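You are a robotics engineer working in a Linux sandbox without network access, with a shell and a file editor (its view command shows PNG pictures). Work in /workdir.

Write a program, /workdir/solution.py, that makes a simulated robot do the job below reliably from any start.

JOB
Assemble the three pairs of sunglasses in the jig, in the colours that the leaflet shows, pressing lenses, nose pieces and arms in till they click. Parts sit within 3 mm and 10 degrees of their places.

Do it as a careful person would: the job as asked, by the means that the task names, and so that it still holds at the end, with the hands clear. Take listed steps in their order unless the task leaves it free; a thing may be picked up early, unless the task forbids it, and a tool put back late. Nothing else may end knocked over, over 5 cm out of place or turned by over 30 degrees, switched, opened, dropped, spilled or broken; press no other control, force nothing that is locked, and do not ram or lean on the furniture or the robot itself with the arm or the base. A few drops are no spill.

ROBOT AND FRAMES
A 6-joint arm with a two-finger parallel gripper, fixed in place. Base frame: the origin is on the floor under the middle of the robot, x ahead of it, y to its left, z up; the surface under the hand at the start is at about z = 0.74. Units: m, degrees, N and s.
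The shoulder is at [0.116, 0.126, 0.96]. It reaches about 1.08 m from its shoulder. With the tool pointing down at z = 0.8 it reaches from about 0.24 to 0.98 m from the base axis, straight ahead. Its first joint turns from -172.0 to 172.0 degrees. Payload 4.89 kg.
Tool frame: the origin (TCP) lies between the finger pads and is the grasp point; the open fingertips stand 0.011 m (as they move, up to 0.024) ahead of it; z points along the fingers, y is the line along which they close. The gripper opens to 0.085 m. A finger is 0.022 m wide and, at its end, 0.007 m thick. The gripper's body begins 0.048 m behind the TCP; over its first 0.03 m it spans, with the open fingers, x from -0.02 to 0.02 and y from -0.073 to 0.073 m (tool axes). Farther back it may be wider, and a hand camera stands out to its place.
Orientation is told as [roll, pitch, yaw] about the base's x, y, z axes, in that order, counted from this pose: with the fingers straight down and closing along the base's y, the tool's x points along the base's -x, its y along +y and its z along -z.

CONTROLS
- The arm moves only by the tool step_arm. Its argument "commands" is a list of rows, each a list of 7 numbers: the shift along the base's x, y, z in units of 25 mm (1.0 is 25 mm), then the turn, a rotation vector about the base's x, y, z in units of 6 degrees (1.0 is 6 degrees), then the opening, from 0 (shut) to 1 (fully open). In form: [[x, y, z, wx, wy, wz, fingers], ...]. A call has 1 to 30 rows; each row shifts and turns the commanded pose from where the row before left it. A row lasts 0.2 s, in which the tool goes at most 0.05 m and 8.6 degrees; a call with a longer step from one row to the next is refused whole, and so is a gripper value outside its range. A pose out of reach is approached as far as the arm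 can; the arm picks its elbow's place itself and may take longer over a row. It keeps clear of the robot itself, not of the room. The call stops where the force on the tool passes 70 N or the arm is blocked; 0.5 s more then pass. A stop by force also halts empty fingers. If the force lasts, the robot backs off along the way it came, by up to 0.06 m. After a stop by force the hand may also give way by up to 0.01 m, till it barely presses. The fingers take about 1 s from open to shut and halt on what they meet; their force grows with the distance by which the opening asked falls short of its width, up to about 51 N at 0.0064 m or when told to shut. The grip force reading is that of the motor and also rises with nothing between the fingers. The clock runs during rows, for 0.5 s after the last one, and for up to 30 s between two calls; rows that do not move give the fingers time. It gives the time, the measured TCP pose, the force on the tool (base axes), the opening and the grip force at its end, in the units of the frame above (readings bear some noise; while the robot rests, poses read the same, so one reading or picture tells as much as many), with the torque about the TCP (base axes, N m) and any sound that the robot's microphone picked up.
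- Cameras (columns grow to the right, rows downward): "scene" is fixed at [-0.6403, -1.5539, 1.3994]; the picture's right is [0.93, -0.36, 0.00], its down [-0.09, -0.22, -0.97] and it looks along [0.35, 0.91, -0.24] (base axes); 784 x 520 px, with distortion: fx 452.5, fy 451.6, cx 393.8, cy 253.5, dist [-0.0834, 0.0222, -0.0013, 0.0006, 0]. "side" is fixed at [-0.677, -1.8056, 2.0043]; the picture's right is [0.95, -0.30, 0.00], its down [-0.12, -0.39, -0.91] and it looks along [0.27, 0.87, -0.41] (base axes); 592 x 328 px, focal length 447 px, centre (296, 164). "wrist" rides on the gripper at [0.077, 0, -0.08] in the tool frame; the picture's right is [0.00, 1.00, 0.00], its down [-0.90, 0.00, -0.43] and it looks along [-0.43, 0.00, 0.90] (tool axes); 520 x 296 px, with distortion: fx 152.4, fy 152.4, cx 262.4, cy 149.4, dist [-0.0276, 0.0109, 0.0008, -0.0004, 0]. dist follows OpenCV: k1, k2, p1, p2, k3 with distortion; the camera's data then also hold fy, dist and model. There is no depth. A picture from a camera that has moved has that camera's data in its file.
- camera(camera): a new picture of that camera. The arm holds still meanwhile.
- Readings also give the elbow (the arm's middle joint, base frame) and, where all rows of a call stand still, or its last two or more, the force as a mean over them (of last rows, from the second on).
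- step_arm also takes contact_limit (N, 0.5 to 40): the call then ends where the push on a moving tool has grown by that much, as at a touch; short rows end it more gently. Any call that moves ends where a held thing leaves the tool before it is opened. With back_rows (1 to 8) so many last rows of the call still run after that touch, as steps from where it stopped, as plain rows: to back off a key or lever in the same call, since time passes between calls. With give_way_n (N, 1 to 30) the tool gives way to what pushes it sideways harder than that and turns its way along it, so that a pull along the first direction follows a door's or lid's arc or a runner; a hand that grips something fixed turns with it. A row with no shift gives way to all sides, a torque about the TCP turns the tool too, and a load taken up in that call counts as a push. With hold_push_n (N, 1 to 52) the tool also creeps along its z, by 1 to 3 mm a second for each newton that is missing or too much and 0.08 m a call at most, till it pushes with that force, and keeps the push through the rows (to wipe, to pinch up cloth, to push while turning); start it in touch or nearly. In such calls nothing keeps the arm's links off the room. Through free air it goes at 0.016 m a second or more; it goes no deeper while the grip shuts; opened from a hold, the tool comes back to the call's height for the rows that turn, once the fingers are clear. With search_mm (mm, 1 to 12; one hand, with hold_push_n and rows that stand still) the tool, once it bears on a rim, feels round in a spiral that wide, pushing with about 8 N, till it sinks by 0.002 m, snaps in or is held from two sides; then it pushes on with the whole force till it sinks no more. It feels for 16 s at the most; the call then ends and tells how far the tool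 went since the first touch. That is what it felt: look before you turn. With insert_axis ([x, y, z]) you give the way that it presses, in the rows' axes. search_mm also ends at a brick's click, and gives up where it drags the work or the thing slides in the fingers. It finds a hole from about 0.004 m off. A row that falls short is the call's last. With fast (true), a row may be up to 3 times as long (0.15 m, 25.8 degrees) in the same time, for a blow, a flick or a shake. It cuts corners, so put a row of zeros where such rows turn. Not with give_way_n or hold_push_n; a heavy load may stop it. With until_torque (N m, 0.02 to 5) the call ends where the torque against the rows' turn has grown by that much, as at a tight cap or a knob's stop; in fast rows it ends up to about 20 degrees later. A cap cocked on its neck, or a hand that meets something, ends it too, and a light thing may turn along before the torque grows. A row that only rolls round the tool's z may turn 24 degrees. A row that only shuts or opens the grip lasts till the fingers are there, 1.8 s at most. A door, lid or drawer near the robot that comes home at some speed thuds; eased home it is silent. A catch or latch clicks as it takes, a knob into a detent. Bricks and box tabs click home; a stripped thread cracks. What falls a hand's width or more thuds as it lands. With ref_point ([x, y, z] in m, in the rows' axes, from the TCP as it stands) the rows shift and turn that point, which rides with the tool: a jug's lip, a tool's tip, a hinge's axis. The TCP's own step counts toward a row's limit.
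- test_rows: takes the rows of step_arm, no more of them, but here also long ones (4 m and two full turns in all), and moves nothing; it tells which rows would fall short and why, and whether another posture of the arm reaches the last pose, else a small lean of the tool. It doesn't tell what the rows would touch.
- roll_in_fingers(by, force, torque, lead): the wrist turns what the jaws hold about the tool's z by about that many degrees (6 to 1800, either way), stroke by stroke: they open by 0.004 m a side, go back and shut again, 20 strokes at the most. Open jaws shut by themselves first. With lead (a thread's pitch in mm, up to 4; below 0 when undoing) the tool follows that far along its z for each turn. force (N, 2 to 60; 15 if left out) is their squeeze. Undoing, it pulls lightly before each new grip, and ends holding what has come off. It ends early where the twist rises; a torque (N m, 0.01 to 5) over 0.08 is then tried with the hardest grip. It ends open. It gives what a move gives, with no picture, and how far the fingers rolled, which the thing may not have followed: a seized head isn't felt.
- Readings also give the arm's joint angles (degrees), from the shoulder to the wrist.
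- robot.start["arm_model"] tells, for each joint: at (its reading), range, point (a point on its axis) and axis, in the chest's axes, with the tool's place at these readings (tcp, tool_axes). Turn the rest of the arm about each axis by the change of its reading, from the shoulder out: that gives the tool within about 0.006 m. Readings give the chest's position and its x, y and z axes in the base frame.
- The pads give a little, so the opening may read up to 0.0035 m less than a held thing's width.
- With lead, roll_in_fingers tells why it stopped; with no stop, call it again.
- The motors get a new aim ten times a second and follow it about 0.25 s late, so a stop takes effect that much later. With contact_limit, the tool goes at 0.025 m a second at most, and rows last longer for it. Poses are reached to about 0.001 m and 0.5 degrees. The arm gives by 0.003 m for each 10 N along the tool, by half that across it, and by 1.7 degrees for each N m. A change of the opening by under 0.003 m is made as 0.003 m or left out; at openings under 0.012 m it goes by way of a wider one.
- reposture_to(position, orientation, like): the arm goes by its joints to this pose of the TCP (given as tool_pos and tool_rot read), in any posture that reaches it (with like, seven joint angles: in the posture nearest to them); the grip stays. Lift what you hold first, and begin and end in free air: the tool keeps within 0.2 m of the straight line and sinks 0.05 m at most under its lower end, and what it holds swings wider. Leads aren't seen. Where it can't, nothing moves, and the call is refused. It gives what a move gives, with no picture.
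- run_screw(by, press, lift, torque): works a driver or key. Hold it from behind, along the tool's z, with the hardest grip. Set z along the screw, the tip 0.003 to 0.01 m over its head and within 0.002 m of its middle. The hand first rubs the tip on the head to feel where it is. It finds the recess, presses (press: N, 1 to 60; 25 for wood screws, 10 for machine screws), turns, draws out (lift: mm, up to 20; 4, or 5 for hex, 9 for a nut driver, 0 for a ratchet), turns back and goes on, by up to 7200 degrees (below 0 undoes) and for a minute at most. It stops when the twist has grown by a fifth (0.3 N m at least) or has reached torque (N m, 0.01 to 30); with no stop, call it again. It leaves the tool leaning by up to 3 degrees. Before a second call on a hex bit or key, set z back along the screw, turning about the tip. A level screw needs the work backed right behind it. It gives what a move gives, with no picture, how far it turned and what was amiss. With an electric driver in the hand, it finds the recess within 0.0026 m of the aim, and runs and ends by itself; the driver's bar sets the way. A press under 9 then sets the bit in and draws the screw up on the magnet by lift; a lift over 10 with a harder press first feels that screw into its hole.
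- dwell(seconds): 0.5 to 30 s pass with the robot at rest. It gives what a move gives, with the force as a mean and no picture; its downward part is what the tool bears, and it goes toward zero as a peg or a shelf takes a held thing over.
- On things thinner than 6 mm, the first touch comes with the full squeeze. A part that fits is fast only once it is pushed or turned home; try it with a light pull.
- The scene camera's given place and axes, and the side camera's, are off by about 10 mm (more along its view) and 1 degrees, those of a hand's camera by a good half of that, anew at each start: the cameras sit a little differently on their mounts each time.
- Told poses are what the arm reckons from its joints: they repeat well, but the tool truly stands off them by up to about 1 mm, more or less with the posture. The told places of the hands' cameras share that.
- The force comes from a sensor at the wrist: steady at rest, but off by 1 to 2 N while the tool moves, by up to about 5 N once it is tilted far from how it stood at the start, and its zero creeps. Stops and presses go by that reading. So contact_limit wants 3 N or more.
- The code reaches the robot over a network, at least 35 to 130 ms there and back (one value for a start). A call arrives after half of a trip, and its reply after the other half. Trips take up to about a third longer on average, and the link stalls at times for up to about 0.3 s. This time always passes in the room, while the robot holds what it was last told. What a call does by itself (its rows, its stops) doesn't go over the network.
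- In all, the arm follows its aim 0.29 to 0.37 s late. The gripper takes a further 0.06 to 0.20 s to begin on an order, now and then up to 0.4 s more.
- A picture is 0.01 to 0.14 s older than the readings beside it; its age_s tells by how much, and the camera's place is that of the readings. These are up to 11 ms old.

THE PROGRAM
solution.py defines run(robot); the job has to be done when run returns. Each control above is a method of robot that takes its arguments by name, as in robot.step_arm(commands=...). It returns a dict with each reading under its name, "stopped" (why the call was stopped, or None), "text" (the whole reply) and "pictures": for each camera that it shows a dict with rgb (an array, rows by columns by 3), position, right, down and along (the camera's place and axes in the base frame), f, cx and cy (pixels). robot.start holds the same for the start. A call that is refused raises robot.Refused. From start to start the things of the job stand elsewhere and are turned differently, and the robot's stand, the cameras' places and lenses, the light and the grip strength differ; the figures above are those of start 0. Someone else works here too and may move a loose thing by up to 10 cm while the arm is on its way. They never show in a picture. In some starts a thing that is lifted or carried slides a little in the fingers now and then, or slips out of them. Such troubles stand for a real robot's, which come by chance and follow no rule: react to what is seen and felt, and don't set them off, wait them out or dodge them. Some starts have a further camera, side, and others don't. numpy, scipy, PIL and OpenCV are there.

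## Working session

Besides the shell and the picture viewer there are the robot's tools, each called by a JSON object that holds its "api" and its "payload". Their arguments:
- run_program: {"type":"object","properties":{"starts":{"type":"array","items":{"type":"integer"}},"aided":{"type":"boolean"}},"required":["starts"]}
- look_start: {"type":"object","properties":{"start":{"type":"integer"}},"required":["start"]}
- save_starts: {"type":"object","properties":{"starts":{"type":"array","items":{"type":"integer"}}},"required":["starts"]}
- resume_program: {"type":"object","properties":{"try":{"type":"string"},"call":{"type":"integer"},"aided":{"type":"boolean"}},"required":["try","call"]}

Start 0 reads:
t: 0.0
tool_pos: [0.4892, -0.0427, 0.9965]
tool_rot: [0.0, 0.0, 0.0]
force: [0.0, 0.0, 0.0]
moment: [0.0, 0.0, 0.0]
opening: 0.0851
finger_force: 0.1
joint angles: [-23.8, -7.5, 0.0, 118.8, 111.4, 90.0, -23.8]
elbow: [0.012, 0.0289, 1.3811]
chest position: [-0.0001, 0.0, 0.9599]
chest axes: [[1.0, 0.0, 0.0], [0.0, 1.0, 0.0], [0.0, 0.0, 1.0]]
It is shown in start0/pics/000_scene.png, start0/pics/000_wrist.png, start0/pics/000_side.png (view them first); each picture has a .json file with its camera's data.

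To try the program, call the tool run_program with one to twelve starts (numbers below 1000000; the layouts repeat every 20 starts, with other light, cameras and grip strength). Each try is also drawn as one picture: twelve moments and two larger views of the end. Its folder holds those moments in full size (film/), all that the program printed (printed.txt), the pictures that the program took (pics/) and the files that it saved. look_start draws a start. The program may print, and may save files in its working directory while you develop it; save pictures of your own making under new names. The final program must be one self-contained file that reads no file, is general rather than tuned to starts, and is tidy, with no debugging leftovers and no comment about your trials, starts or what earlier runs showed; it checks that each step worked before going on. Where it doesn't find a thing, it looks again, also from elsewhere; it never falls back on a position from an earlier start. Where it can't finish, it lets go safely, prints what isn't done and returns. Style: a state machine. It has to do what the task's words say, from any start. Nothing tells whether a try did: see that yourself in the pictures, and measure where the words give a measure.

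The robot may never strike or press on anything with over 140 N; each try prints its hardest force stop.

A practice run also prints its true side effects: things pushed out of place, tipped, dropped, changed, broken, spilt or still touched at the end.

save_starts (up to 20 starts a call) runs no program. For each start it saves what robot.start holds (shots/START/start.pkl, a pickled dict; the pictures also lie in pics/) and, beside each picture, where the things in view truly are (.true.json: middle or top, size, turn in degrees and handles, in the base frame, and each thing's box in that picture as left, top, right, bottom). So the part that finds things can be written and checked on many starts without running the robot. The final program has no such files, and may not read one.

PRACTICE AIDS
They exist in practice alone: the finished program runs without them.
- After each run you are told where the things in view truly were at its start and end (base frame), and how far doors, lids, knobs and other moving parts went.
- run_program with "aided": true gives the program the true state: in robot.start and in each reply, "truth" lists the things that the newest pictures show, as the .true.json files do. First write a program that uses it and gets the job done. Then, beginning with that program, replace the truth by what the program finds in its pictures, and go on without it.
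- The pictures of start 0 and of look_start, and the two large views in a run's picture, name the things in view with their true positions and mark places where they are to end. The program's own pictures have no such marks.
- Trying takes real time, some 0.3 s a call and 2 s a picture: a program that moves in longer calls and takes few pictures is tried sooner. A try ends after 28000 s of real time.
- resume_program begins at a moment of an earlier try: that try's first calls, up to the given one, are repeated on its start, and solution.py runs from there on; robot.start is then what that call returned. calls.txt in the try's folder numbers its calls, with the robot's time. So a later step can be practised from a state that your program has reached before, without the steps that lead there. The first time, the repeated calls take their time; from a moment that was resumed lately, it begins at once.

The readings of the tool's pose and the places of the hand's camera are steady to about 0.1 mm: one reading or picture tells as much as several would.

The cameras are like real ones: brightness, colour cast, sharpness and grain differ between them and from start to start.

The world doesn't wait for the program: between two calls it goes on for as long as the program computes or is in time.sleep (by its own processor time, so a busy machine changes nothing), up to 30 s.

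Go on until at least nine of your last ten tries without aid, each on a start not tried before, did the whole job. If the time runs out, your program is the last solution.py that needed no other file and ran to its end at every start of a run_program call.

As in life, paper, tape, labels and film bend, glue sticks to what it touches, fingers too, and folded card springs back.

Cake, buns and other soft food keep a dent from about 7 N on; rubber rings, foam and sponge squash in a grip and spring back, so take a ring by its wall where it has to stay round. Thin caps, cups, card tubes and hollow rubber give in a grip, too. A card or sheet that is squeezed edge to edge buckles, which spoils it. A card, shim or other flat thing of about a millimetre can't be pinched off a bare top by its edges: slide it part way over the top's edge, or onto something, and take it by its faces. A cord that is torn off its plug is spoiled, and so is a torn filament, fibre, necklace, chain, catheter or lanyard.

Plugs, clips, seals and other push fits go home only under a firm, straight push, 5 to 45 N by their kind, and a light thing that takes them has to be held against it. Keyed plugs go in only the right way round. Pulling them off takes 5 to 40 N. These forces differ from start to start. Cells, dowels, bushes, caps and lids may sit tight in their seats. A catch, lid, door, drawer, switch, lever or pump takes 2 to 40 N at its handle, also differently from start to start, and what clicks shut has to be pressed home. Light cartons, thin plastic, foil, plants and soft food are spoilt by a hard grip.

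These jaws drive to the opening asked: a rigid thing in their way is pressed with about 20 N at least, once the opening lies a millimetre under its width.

```bash
cd /workdir && ls -laR . | head -50 && cat start0/pics/*.json; nproc; free -g; python3 -c "import cv2, scipy, numpy; print(cv2.__version__, scipy.__version__, numpy.__version__)"; pip list 2>/dev/null
```

```text
.:
total 16
drwxr-xr-x  4 agent agent 4096 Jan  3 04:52 .
drwxr-xr-x 22 root  root  4096 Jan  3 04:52 ..
drwxr-xr-x  2 agent agent 4096 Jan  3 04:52 pics
drwxr-xr-x  3 agent agent 4096 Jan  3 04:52 start0

./pics:
total 8
drwxr-xr-x 2 agent agent 4096 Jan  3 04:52 .
drwxr-xr-x 4 agent agent 4096 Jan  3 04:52 ..

./start0:
total 12
drwxr-xr-x 3 agent agent 4096 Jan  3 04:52 .
drwxr-xr-x 4 agent agent 4096 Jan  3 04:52 ..
drwxr-xr-x 2 agent agent 4096 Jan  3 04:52 pics

./start0/pics:
total 1092
drwxr-xr-x 2 agent agent   4096 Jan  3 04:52 .
drwxr-xr-x 3 agent agent   4096 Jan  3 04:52 ..
-rw-r--r-- 1 agent agent    279 Jan  1  1970 000_scene.json
-rw-r--r-- 1 agent agent 547988 Jan  1  1970 000_scene.png
-rw-r--r-- 1 agent agent    199 Jan  1  1970 000_side.json
-rw-r--r-- 1 agent agent 275717 Jan  1  1970 000_side.png
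-rw-r--r-- 1 agent agent    271 Jan  1  1970 000_wrist.json
-rw-r--r-- 1 agent agent 268827 Jan  1  1970 000_wrist.png
{"position": [-0.6403, -1.5539, 1.3994], "right": [0.9313, -0.3642, 0.0], "down": [-0.0859, -0.2197, -0.9718], "along": [0.3539, 0.9051, -0.2359], "f": 452.5, "cx": 393.8, "cy": 253.5, "fy": 451.6, "dist": [-0.0834, 0.0222, -0.0013, 0.0006, 0], "model": "radial", "age_s": 0.094}{"position": [-0.677, -1.8056, 2.0043], "right": [0.9548, -0.2972, 0.0], "down": [-0.1212, -0.3892, -0.9131], "along": [0.2714, 0.8719, -0.4076], "f": 447.0, "cx": 296.0, "cy": 164.0, "age_s": 0.065}{"position": [0.4137, -0.042, 1.076], "right": [-0.0002, 1.0, 0.0022], "down": [0.9019, -0.0009, 0.432], "along": [0.432, 0.002, -0.9019], "f": 152.4, "cx": 262.4, "cy": 149.4, "fy": 152.4, "dist": [-0.0276, 0.0109, 0.0008, -0.0004, 0], "model": "radial", "age_s": 0.029}2
               total        used        free      shared  buff/cache   available
Mem:               3           0           3           0           0           3
Swap:              0           0           0
4.12.0 1.16.1 2.3.5
```

View /workdir/start0/pics/000_scene.png

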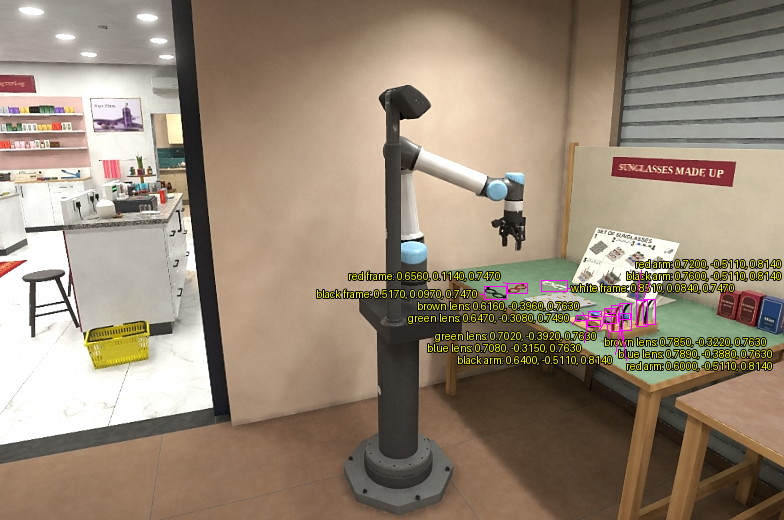

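View /workdir/start0/pics/000_wrist.png

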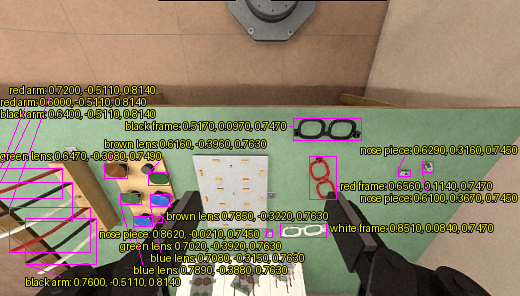

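View /workdir/start0/pics/000_side.png

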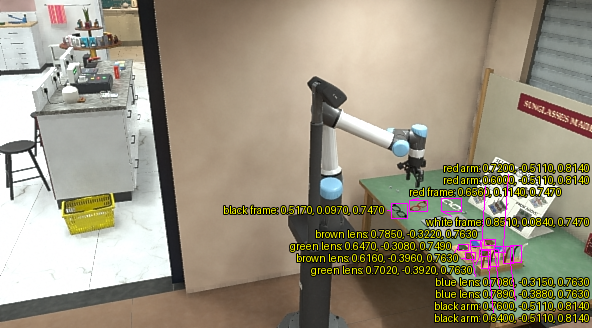

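{"api": "save_starts", "payload": {"starts": [0,1,2,3,4,5,6,7,8,9,10,11,12,13,14,15,16,17,18,19]}}

```text
shots/0: start.pkl, pics/000_scene.true.json, pics/000_wrist.true.json, pics/000_side.true.json
shots/1: start.pkl, pics/000_scene.true.json, pics/000_wrist.true.json, pics/000_side.true.json
shots/2: start.pkl, pics/000_scene.true.json, pics/000_wrist.true.json, pics/000_side.true.json
shots/3: start.pkl, pics/000_scene.true.json, pics/000_wrist.true.json, pics/000_side.true.json
shots/4: start.pkl, pics/000_scene.true.json, pics/000_wrist.true.json, pics/000_side.true.json
shots/5: start.pkl, pics/000_scene.true.json, pics/000_wrist.true.json, pics/000_side.true.json
shots/6: start.pkl, pics/000_scene.true.json, pics/000_wrist.true.json, pics/000_side.true.json
shots/7: start.pkl, pics/000_scene.true.json, pics/000_wrist.true.json, pics/000_side.true.json
shots/8: start.pkl, pics/000_scene.true.json, pics/000_wrist.true.json, pics/000_side.true.json
shots/9: start.pkl, pics/000_scene.true.json, pics/000_wrist.true.json, pics/000_side.true.json
shots/10: start.pkl, pics/000_scene.true.json, pics/000_wrist.true.json, pics/000_side.true.json
shots/11: start.pkl, pics/000_scene.true.json, pics/000_wrist.true.json, pics/000_side.true.json
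shots/12: start.pkl, pics/000_scene.true.json, pics/000_wrist.true.json, pics/000_side.true.json
shots/13: start.pkl, pics/000_scene.true.json, pics/000_wrist.true.json, pics/000_side.true.json
shots/14: start.pkl, pics/000_scene.true.json, pics/000_wrist.true.json, pics/000_side.true.json
shots/15: start.pkl, pics/000_scene.true.json, pics/000_wrist.true.json, pics/000_side.true.json
shots/16: start.pkl, pics/000_scene.true.json, pics/000_wrist.true.json, pics/000_side.true.json
shots/17: start.pkl, pics/000_scene.true.json, pics/000_wrist.true.json, pics/000_side.true.json
shots/18: start.pkl, pics/000_scene.true.json, pics/000_wrist.true.json, pics/000_side.true.json
shots/19: start.pkl, pics/000_scene.true.json, pics/000_wrist.true.json, pics/000_side.true.json
```

```bash
cd /workdir && ls shots/0/pics; python3 -c "
import pickle,json
s=pickle.load(open('shots/0/start.pkl','rb'))
for k,v in s.items():
    if k=='pictures':
        for c,p in v.items(): print(c,{a:(b.shape if a=='rgb' else b) for a,b in p.items()})
    else: print(k,v)
"; cat shots/0/pics/000_wrist.true.json; echo; cat shots/0/pics/000_scene.true.json
```

```text
000_scene.json
000_scene.png
000_scene.true.json
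000_side.json
000_side.png
000_side.true.json
000_wrist.json
000_wrist.png
000_wrist.true.json
stopped None
text t: 0.0
tool_pos: [0.4892, -0.0427, 0.9965]
tool_rot: [0.0, 0.0, 0.0]
force: [0.0, 0.0, 0.0]
moment: [0.0, 0.0, 0.0]
opening: 0.0851
finger_force: 0.1
joint angles: [-23.8, -7.5, 0.0, 118.8, 111.4, 90.0, -23.8]
elbow: [0.012, 0.0289, 1.3811]
chest position: [-0.0001, 0.0, 0.9599]
chest axes: [[1.0, 0.0, 0.0], [0.0, 1.0, 0.0], [0.0, 0.0, 1.0]]
t 0.0
tool_pos [0.4892, -0.0427, 0.9965]
tool_rot [0.0, 0.0, 0.0]
force [0.0, 0.0, 0.0]
moment [0.0, 0.0, 0.0]
opening 0.0851
finger_force 0.1
joint angles [-23.8, -7.5, 0.0, 118.8, 111.4, 90.0, -23.8]
elbow [0.012, 0.0289, 1.3811]
chest position [-0.0001, 0.0, 0.9599]
chest axes [[1.0, 0.0, 0.0], [0.0, 1.0, 0.0], [0.0, 0.0, 1.0]]
scene {'position': array([-0.6403, -1.5539,  1.3994]), 'right': array([ 0.9313, -0.3642,  0.    ]), 'down': array([-0.0859, -0.2197, -0.9718]), 'along': array([ 0.3539,  0.9051, -0.2359]), 'f': 452.5, 'cx': 393.8, 'cy': 253.5, 'fy': 451.6, 'dist': array([-0.0834,  0.0222, -0.0013,  0.0006,  0.    ]), 'model': 'radial', 'age_s': 0.094, 'rgb': (520, 784, 3)}
wrist {'position': array([ 0.4137, -0.042 ,  1.076 ]), 'right': array([-2.0e-04,  1.0e+00,  2.2e-03]), 'down': array([ 9.019e-01, -9.000e-04,  4.320e-01]), 'along': array([ 0.432 ,  0.002 , -0.9019]), 'f': 152.4, 'cx': 262.4, 'cy': 149.4, 'fy': 152.4, 'dist': array([-0.0276,  0.0109,  0.0008, -0.0004,  0.    ]), 'model': 'radial', 'age_s': 0.029, 'rgb': (296, 520, 3)}
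side {'position': array([-0.677 , -1.8056,  2.0043]), 'right': array([ 0.9548, -0.2972,  0.    ]), 'down': array([-0.1212, -0.3892, -0.9131]), 'along': array([ 0.2714,  0.8719, -0.4076]), 'f': 447.0, 'cx': 296.0, 'cy': 164.0, 'age_s': 0.065, 'rgb': (328, 592, 3)}
arm_model {'at': [-23.78, -7.45, 0.0, 118.81, 111.35, 90.01, -23.77], 'range': [[-170.0, 170.0], [-95.0, 112.0], [0.0, 0.0], [2.0, 164.0], [-66.0, 273.0], [-170.0, 170.0], [-175.0, 175.0]], 'point': [[0.06, 0.0, 0.0], [0.1156, 0.1263, 0.0], [0.1156, 0.1263, 0.0], [0.0124, 0.0286, 0.4214], [0.3465, -0.1185, 0.2787], [0.3977, -0.0023, 0.2787], [0.4892, -0.0427, 0.1787]], 'axis': [[0.0, 0.0, 1.0], [0.4031, 0.9151, 0.0], [0.0, 0.0, 0.0], [0.4031, 0.9151, 0.0], [-0.4031, -0.9151, 0.0], [-0.9151, 0.4031, 0.0], [-0.0001, -0.0002, -1.0]], 'slides': [False, False, False, False, False, False, False], 'tcp': [0.4892, -0.0427, 0.0366], 'tool_axes': [[-1.0, 0.0, 0.0001], [0.0, 1.0, -0.0002], [-0.0001, -0.0002, -1.0]]}
{"time_s": 0.0, "things": [{"name": "black frame", "centre": [0.517, 0.097, 0.747], "size": [0.144, 0.047, 0.013], "yaw": -91.0, "tilt": 0, "foot_top_z": [0.74, 0.753], "box": [293, 118, 361, 140]}, {"name": "red frame", "centre": [0.656, 0.114, 0.747], "size": [0.144, 0.047, 0.013], "yaw": 25.0, "tilt": 0, "foot_top_z": [0.74, 0.753], "box": [309, 156, 336, 199]}, {"name": "white frame", "centre": [0.851, 0.084, 0.747], "size": [0.144, 0.047, 0.013], "yaw": 99.0, "tilt": 0, "foot_top_z": [0.74, 0.753], "box": [280, 223, 326, 237]}, {"name": "green lens", "centre": [0.647, -0.308, 0.749], "size": [0.05, 0.038, 0.003], "yaw": -90.0, "tilt": 0, "foot_top_z": [0.748, 0.751], "box": [148, 172, 169, 185]}, {"name": "green lens", "centre": [0.702, -0.392, 0.763], "size": [0.05, 0.038, 0.003], "yaw": -93.0, "tilt": 0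, "foot_top_z": [0.762, 0.765], "box": [120, 193, 141, 204]}, {"name": "brown lens", "centre": [0.616, -0.396, 0.763], "size": [0.05, 0.038, 0.003], "yaw": -97.0, "tilt": 0, "foot_top_z": [0.762, 0.765], "box": [104, 163, 127, 178]}, {"name": "brown lens", "centre": [0.785, -0.322, 0.763], "size": [0.05, 0.038, 0.003], "yaw": -90.0, "tilt": 0, "foot_top_z": [0.762, 0.765], "box": [155, 216, 162, 222]}, {"name": "blue lens", "centre": [0.708, -0.315, 0.763], "size": [0.05, 0.038, 0.003], "yaw": -98.0, "tilt": 0, "foot_top_z": [0.762, 0.765], "box": [150, 194, 170, 206]}, {"name": "blue lens", "centre": [0.789, -0.388, 0.763], "size": [0.05, 0.038, 0.003], "yaw": -88.0, "tilt": 0, "foot_top_z": [0.762, 0.765], "box": [133, 216, 152, 226]}, {"name": "nose piece", "centre": [0.629, 0.316, 0.745], "size": [0.012, 0.026, 0.009], "yaw": 172.0, "tilt": 0, "foot_top_z": [0.74, 0.749], "box": [398, 169, 410, 176]}, {"name": "nose piece", "centre": [0.61, 0.367, 0.745], "size": [0.012, 0.026, 0.009], "yaw": -48.0, "tilt": 0, "foot_top_z": [0.74, 0.749], "box": [422, 161, 433, 172]}, {"name": "nose piece", "centre": [0.862, -0.021, 0.745], "size": [0.012, 0.026, 0.009], "yaw": 60.0, "tilt": 0, "foot_top_z": [0.74, 0.749], "box": [266, 229, 272, 237]}, {"name": "black arm", "centre": [0.76, -0.511, 0.814], "size": [0.005, 0.028, 0.136], "yaw": 0.0, "tilt": 2, "foot_top_z": [0.745, 0.882], "box": [25, 218, 96, 264]}, {"name": "black arm", "centre": [0.64, -0.511, 0.814], "size": [0.005, 0.028, 0.136], "yaw": 0.0, "tilt": 2, "foot_top_z": [0.745, 0.882], "box": [-14, 182, 72, 221]}, {"name": "red arm", "centre": [0.6, -0.511, 0.814], "size": [0.005, 0.028, 0.136], "yaw": 0.0, "tilt": 2, "foot_top_z": [0.745, 0.882], "box": [-13, 168, 62, 198]}, {"name": "red arm", "centre": [0.72, -0.511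, 0.814], "size": [0.005, 0.028, 0.136], "yaw": 0.0, "tilt": 2, "foot_top_z": [0.745, 0.882], "box": [9, 207, 90, 252]}]}
{"time_s": 0.0, "things": [{"name": "black frame", "centre": [0.517, 0.097, 0.747], "size": [0.144, 0.047, 0.013], "yaw": -91.0, "tilt": 0, "foot_top_z": [0.74, 0.753], "box": [484, 286, 506, 299]}, {"name": "red frame", "centre": [0.656, 0.114, 0.747], "size": [0.144, 0.047, 0.013], "yaw": 25.0, "tilt": 0, "foot_top_z": [0.74, 0.753], "box": [507, 283, 527, 293]}, {"name": "white frame", "centre": [0.851, 0.084, 0.747], "size": [0.144, 0.047, 0.013], "yaw": 99.0, "tilt": 0, "foot_top_z": [0.74, 0.753], "box": [541, 280, 567, 291]}, {"name": "green lens", "centre": [0.647, -0.308, 0.749], "size": [0.05, 0.038, 0.003], "yaw": -90.0, "tilt": 0, "foot_top_z": [0.748, 0.751], "box": [576, 315, 588, 320]}, {"name": "green lens", "centre": [0.702, -0.392, 0.763], "size": [0.05, 0.038, 0.003], "yaw": -93.0, "tilt": 0, "foot_top_z": [0.762, 0.765], "box": [603, 316, 616, 323]}, {"name": "brown lens", "centre": [0.616, -0.396, 0.763], "size": [0.05, 0.038, 0.003], "yaw": -97.0, "tilt": 0, "foot_top_z": [0.762, 0.765], "box": [586, 320, 600, 326]}, {"name": "brown lens", "centre": [0.785, -0.322, 0.763], "size": [0.05, 0.038, 0.003], "yaw": -90.0, "tilt": 0, "foot_top_z": [0.762, 0.765], "box": [604, 308, 615, 313]}, {"name": "blue lens", "centre": [0.708, -0.315, 0.763], "size": [0.05, 0.038, 0.003], "yaw": -98.0, "tilt": 0, "foot_top_z": [0.762, 0.765], "box": [588, 311, 601, 316]}, {"name": "blue lens", "centre": [0.789, -0.388, 0.763], "size": [0.05, 0.038, 0.003], "yaw": -88.0, "tilt": 0, "foot_top_z": [0.762, 0.765], "box": [618, 313, 630, 319]}, {"name": "nose piece", "centre": [0.629, 0.316, 0.745], "size": [0.012, 0.026, 0.009], "yaw": 172.0, "tilt": 0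, "foot_top_z": [0.74, 0.749]}, {"name": "nose piece", "centre": [0.61, 0.367, 0.745], "size": [0.012, 0.026, 0.009], "yaw": -48.0, "tilt": 0, "foot_top_z": [0.74, 0.749]}, {"name": "nose piece", "centre": [0.862, -0.021, 0.745], "size": [0.012, 0.026, 0.009], "yaw": 60.0, "tilt": 0, "foot_top_z": [0.74, 0.749]}, {"name": "black arm", "centre": [0.76, -0.511, 0.814], "size": [0.005, 0.028, 0.136], "yaw": 0.0, "tilt": 2, "foot_top_z": [0.745, 0.882], "box": [643, 299, 655, 324]}, {"name": "black arm", "centre": [0.64, -0.511, 0.814], "size": [0.005, 0.028, 0.136], "yaw": 0.0, "tilt": 2, "foot_top_z": [0.745, 0.882], "box": [619, 303, 631, 330]}, {"name": "red arm", "centre": [0.6, -0.511, 0.814], "size": [0.005, 0.028, 0.136], "yaw": 0.0, "tilt": 2, "foot_top_z": [0.745, 0.882], "box": [611, 305, 622, 331]}, {"name": "red arm", "centre": [0.72, -0.511, 0.814], "size": [0.005, 0.028, 0.136], "yaw": 0.0, "tilt": 2, "foot_top_z": [0.745, 0.882], "box": [636, 300, 647, 326]}]}
```

```bash
cd /workdir && mkdir -p v && python3 -c "
import pickle,json,cv2,numpy as np
for i in range(20):
    s=pickle.load(open(f'shots/{i}/start.pkl','rb'))
    w=s['pictures']['wrist']
    print(i,s['tool_pos'],s['tool_rot'],s['chest position'],s['joint angles'],w['rgb'].shape,w['f'],w['cx'],w['cy'],w['dist'],w['position']-s['tool_pos'],w['along'])
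    print('    ',{c:(p['rgb'].shape,p['f'],p['position'].round(2).tolist()) for c,p in s['pictures'].items() if c!='wrist'})
s=pickle.load(open(f'shots/0/start.pkl','rb'))
cv2.imwrite('v/a.png',cv2.resize(s['pictures']['wrist']['rgb'][...,::-1],None,fx=3,fy=3,interpolation=cv2.INTER_CUBIC))
cv2.imwrite('v/b.png',cv2.resize(s['pictures']['scene']['rgb'][210:360,460:720,::-1],None,fx=6,fy=6,interpolation=cv2.INTER_CUBIC))
"
```

```text
0 [0.4892, -0.0427, 0.9965] [0.0, 0.0, 0.0] [-0.0001, 0.0, 0.9599] [-23.8, -7.5, 0.0, 118.8, 111.4, 90.0, -23.8] (296, 520, 3) 152.4 262.4 149.4 [-0.0276  0.0109  0.0008 -0.0004  0.    ] [-0.0755  0.0007  0.0795] [ 0.432   0.002  -0.9019]
     {'scene': ((520, 784, 3), 452.5, [-0.64, -1.55, 1.4]), 'side': ((328, 592, 3), 447.0, [-0.68, -1.81, 2.0])}
1 [0.5597, 0.0305, 1.0474] [0.0, 0.0, -0.1] [-0.0, 0.0, 0.9599] [-12.0, 0.3, 0.0, 103.8, 104.1, 90.0, -12.0] (296, 520, 3) 152.4 262.4 149.4 [-0.0276  0.0109  0.0008 -0.0004  0.    ] [-0.0757  0.001   0.0793] [ 0.4305 -0.001  -0.9026]
     {'scene': ((520, 784, 3), 496.2, [-0.22, -1.46, 1.68]), 'side': ((328, 592, 3), 450.6, [-0.23, -2.91, 2.08])}
2 [0.3048, -0.494, 1.0165] [0.0, 0.0, 0.0] [-0.0001, 0.0001, 0.9599] [-77.7, 8.4, 0.0, 99.8, 108.2, 90.0, -77.7] (296, 520, 3) 152.4 262.4 149.4 [-0.0276  0.0109  0.0008 -0.0004  0.    ] [-0.0757  0.0009  0.0791] [ 4.315e-01  1.000e-04 -9.021e-01]
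     {'scene': ((520, 784, 3), 485.8, [-0.34, -1.48, 1.64]), 'side': ((328, 592, 3), 443.8, [0.53, -0.88, 1.89])}
3 [0.2354, -0.5562, 1.0359] [0.0, 0.0, 0.0] [0.0002, 0.0, 0.9601] [-85.8, 11.9, 0.0, 92.6, 104.5, 90.0, -85.8] (296, 520, 3) 152.4 262.4 149.4 [-0.0276  0.0109  0.0008 -0.0004  0.    ] [-0.0756  0.0009  0.0792] [ 4.296e-01 -9.000e-04 -9.030e-01]
     {'scene': ((520, 784, 3), 554.1, [-0.99, -1.89, 1.78]), 'side': ((328, 592, 3), 439.0, [0.2, -1.76, 2.16])}
4 [0.4041, -0.2432, 1.0032] [0.0, 0.1, 0.1] [-0.0001, -0.0, 0.9601] [-53.8, -9.3, 0.0, 119.3, 110.0, 90.0, -53.9] (296, 520, 3) 152.4 262.4 149.4 [-0.0276  0.0109  0.0008 -0.0004  0.    ] [-0.0752  0.0007  0.0792] [ 0.4284  0.0023 -0.9036]
     {'scene': ((520, 784, 3), 575.1, [-0.65, -1.91, 1.57]), 'side': ((328, 592, 3), 450.6, [0.68, -0.58, 2.23])}
5 [0.353, -0.3207, 0.9989] [0.0, 0.0, 0.0] [0.0, 0.0001, 0.9599] [-65.6, -7.1, 0.0, 118.2, 111.1, 90.0, -65.6] (296, 520, 3) 152.4 262.4 149.4 [-0.0276  0.0109  0.0008 -0.0004  0.    ] [-0.0756  0.001   0.0792] [ 4.301e-01 -8.000e-04 -9.028e-01]
     {'scene': ((520, 784, 3), 436.2, [-0.85, -1.48, 1.59]), 'side': ((328, 592, 3), 450.6, [1.09, -0.44, 2.17])}
6 [0.5443, 0.1336, 1.0195] [0.0, 0.0, 0.0] [-0.0001, 0.0, 0.96] [-0.1, 1.6, 0.0, 106.7, 108.3, 90.0, -0.1] (296, 520, 3) 152.4 262.4 149.4 [-0.0276  0.0109  0.0008 -0.0004  0.    ] [-0.0754  0.0008  0.0794] [ 0.4292  0.0011 -0.9032]
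     {'scene': ((520, 784, 3), 352.4, [-0.59, -1.26, 1.3]), 'side': ((328, 592, 3), 450.6, [-0.64, -1.96, 1.63])}
7 [0.5342, 0.1687, 1.0048] [0.0, 0.0, 0.0] [0.0, -0.0, 0.9599] [4.2, 2.5, 0.0, 108.1, 110.5, 90.0, 4.2] (296, 520, 3) 152.4 262.4 149.4 [-0.0276  0.0109  0.0008 -0.0004  0.    ] [-0.0756  0.0009  0.0796] [ 4.301e-01  1.000e-04 -9.028e-01]
     {'scene': ((520, 784, 3), 357.9, [-0.23, -1.01, 1.8]), 'side': ((328, 592, 3), 450.6, [-0.1, -0.73, 2.33])}
8 [0.5675, -0.1641, 1.0284] [0.0, 0.0, 0.0] [0.0002, 0.0, 0.9599] [-32.5, 5.5, 0.0, 101.2, 106.7, 90.0, -32.5] (296, 520, 3) 152.4 262.4 149.4 [-0.0276  0.0109  0.0008 -0.0004  0.    ] [-0.0755  0.0008  0.0793] [ 4.301e-01 -7.000e-04 -9.027e-01]
     {'scene': ((520, 784, 3), 469.4, [-0.57, -1.29, 2.03]), 'side': ((328, 592, 3), 450.6, [-0.0, -0.74, 2.28])}
9 [0.1827, -0.4547, 1.0143] [0.0, 0.1, 0.0] [0.0001, -0.0002, 0.9601] [-91.4, -2.5, 0.0, 111.6, 109.1, 90.1, -91.4] (296, 520, 3) 152.4 262.4 149.4 [-0.0276  0.0109  0.0008 -0.0004  0.    ] [-0.0752  0.0009  0.0795] [ 4.277e-01  3.000e-04 -9.040e-01]
     {'scene': ((520, 784, 3), 549.9, [-0.77, -1.92, 1.74]), 'side': ((328, 592, 3), 450.6, [-0.93, -2.97, 1.99])}
10 [0.4838, -0.2972, 1.0174] [0.1, 0.0, 0.0] [-0.0, 0.0, 0.9599] [-50.1, 3.8, 0.0, 104.7, 108.4, 90.0, -50.1] (296, 520, 3) 152.4 262.4 149.4 [-0.0276  0.0109  0.0008 -0.0004  0.    ] [-0.0757  0.0007  0.0794] [ 4.291e-01  8.000e-04 -9.033e-01]
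     {'scene': ((520, 784, 3), 513.2, [-0.27, -1.62, 1.57]), 'side': ((328, 592, 3), 402.9, [-1.46, -1.81, 1.66])}
11 [0.3893, -0.2462, 1.0052] [0.0, 0.0, 0.0] [0.0, -0.0001, 0.9599] [-55.8, -10.9, 0.0, 120.3, 109.3, 90.0, -55.8] (296, 520, 3) 152.4 262.4 149.4 [-0.0276  0.0109  0.0008 -0.0004  0.    ] [-0.0751  0.0007  0.0793] [ 0.4303  0.0014 -0.9027]
     {'scene': ((520, 784, 3), 322.2, [-0.82, -1.19, 1.55]), 'side': ((328, 592, 3), 450.6, [-2.66, -2.33, 2.02])}
12 [0.3103, -0.3412, 1.0027] [0.0, 0.0, 0.0] [0.0, 0.0, 0.9598] [-72.2, -9.0, 0.0, 119.1, 110.1, 90.0, -72.2] (296, 520, 3) 152.4 262.4 149.4 [-0.0276  0.0109  0.0008 -0.0004  0.    ] [-0.0753  0.0006  0.0795] [ 0.4297  0.0011 -0.9029]
     {'scene': ((520, 784, 3), 447.1, [-0.68, -1.46, 1.79]), 'side': ((328, 592, 3), 450.6, [-0.83, -2.35, 1.89])}
13 [0.1926, -0.4128, 1.0068] [0.0, 0.0, 0.0] [0.0, -0.0001, 0.9599] [-90.2, -7.6, 0.0, 117.4, 109.8, 90.0, -90.2] (296, 520, 3) 152.4 262.4 149.4 [-0.0276  0.0109  0.0008 -0.0004  0.    ] [-0.0754  0.0008  0.0791] [ 0.4307 -0.0018 -0.9025]
     {'scene': ((520, 784, 3), 605.0, [-0.35, -1.98, 1.53]), 'side': ((328, 592, 3), 286.3, [-0.35, -1.25, 1.39])}
14 [0.4294, -0.1719, 1.014] [0.0, 0.0, 0.2] [0.0001, 0.0, 0.9599] [-44.1, -12.0, 0.0, 119.8, 107.7, 90.0, -44.4] (296, 520, 3) 152.4 262.4 149.4 [-0.0276  0.0109  0.0008 -0.0004  0.    ] [-0.0756  0.0004  0.0793] [ 0.4302  0.0011 -0.9027]
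     {'scene': ((520, 784, 3), 402.1, [-0.0, -1.07, 1.59]), 'side': ((328, 592, 3), 360.3, [-0.57, -1.14, 2.33])}
15 [0.5404, 0.1472, 1.0253] [0.1, 0.1, 0.0] [-0.0001, -0.0001, 0.9601] [1.5, 1.4, 0.0, 106.0, 107.3, 89.9, 1.5] (296, 520, 3) 152.4 262.4 149.4 [-0.0276  0.0109  0.0008 -0.0004  0.    ] [-0.0753  0.0005  0.0793] [ 0.4276  0.0018 -0.9039]
     {'scene': ((520, 784, 3), 412.8, [-0.06, -1.02, 1.75]), 'side': ((328, 592, 3), 273.0, [-0.45, -0.75, 2.33])}
16 [0.607, 0.0944, 1.0123] [0.0, 0.0, -0.1] [0.0001, -0.0002, 0.9601] [-4.1, 9.1, 0.0, 99.5, 108.6, 90.0, -4.1] (296, 520, 3) 152.4 262.4 149.4 [-0.0276  0.0109  0.0008 -0.0004  0.    ] [-0.0774  0.0006  0.0783] [ 0.4311 -0.0014 -0.9023]
     {'scene': ((520, 784, 3), 414.2, [0.05, -1.16, 1.6]), 'side': ((328, 592, 3), 450.6, [0.2, -0.88, 2.19])}
17 [0.1892, -0.4309, 1.0225] [0.0, 0.0, -0.1] [-0.0001, -0.0001, 0.96] [-90.6, -6.0, 0.0, 113.5, 107.6, 90.0, -90.6] (296, 520, 3) 152.4 262.4 149.4 [-0.0276  0.0109  0.0008 -0.0004  0.    ] [-0.0754  0.0011  0.0792] [ 0.4309  0.0013 -0.9024]
     {'scene': ((520, 784, 3), 519.3, [-0.16, -1.46, 2.01]), 'side': ((328, 592, 3), 450.6, [0.58, -0.78, 2.23])}
18 [0.4926, -0.1578, 1.0045] [0.0, 0.0, 0.0] [-0.0001, 0.0, 0.96] [-37.0, -3.6, 0.0, 114.1, 110.6, 90.0, -37.0] (296, 520, 3) 152.4 262.4 149.4 [-0.0276  0.0109  0.0008 -0.0004  0.    ] [-0.0757  0.001   0.0794] [ 4.319e-01 -2.000e-04 -9.019e-01]
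     {'scene': ((520, 784, 3), 614.3, [-0.37, -1.88, 1.5]), 'side': ((328, 592, 3), 354.5, [-0.73, -1.13, 2.33])}
19 [0.3658, -0.2486, 1.0677] [0.0, 0.0, 0.0] [0.0001, -0.0, 0.9599] [-59.0, -16.0, 0.0, 114.6, 98.6, 90.0, -59.0] (296, 520, 3) 152.4 262.4 149.4 [-0.0276  0.0109  0.0008 -0.0004  0.    ] [-0.0753  0.0005  0.0795] [ 0.4295 -0.0016 -0.9031]
     {'scene': ((520, 784, 3), 454.8, [-0.66, -1.49, 1.56]), 'side': ((328, 592, 3), 446.9, [-2.13, -1.88, 1.7])}
```

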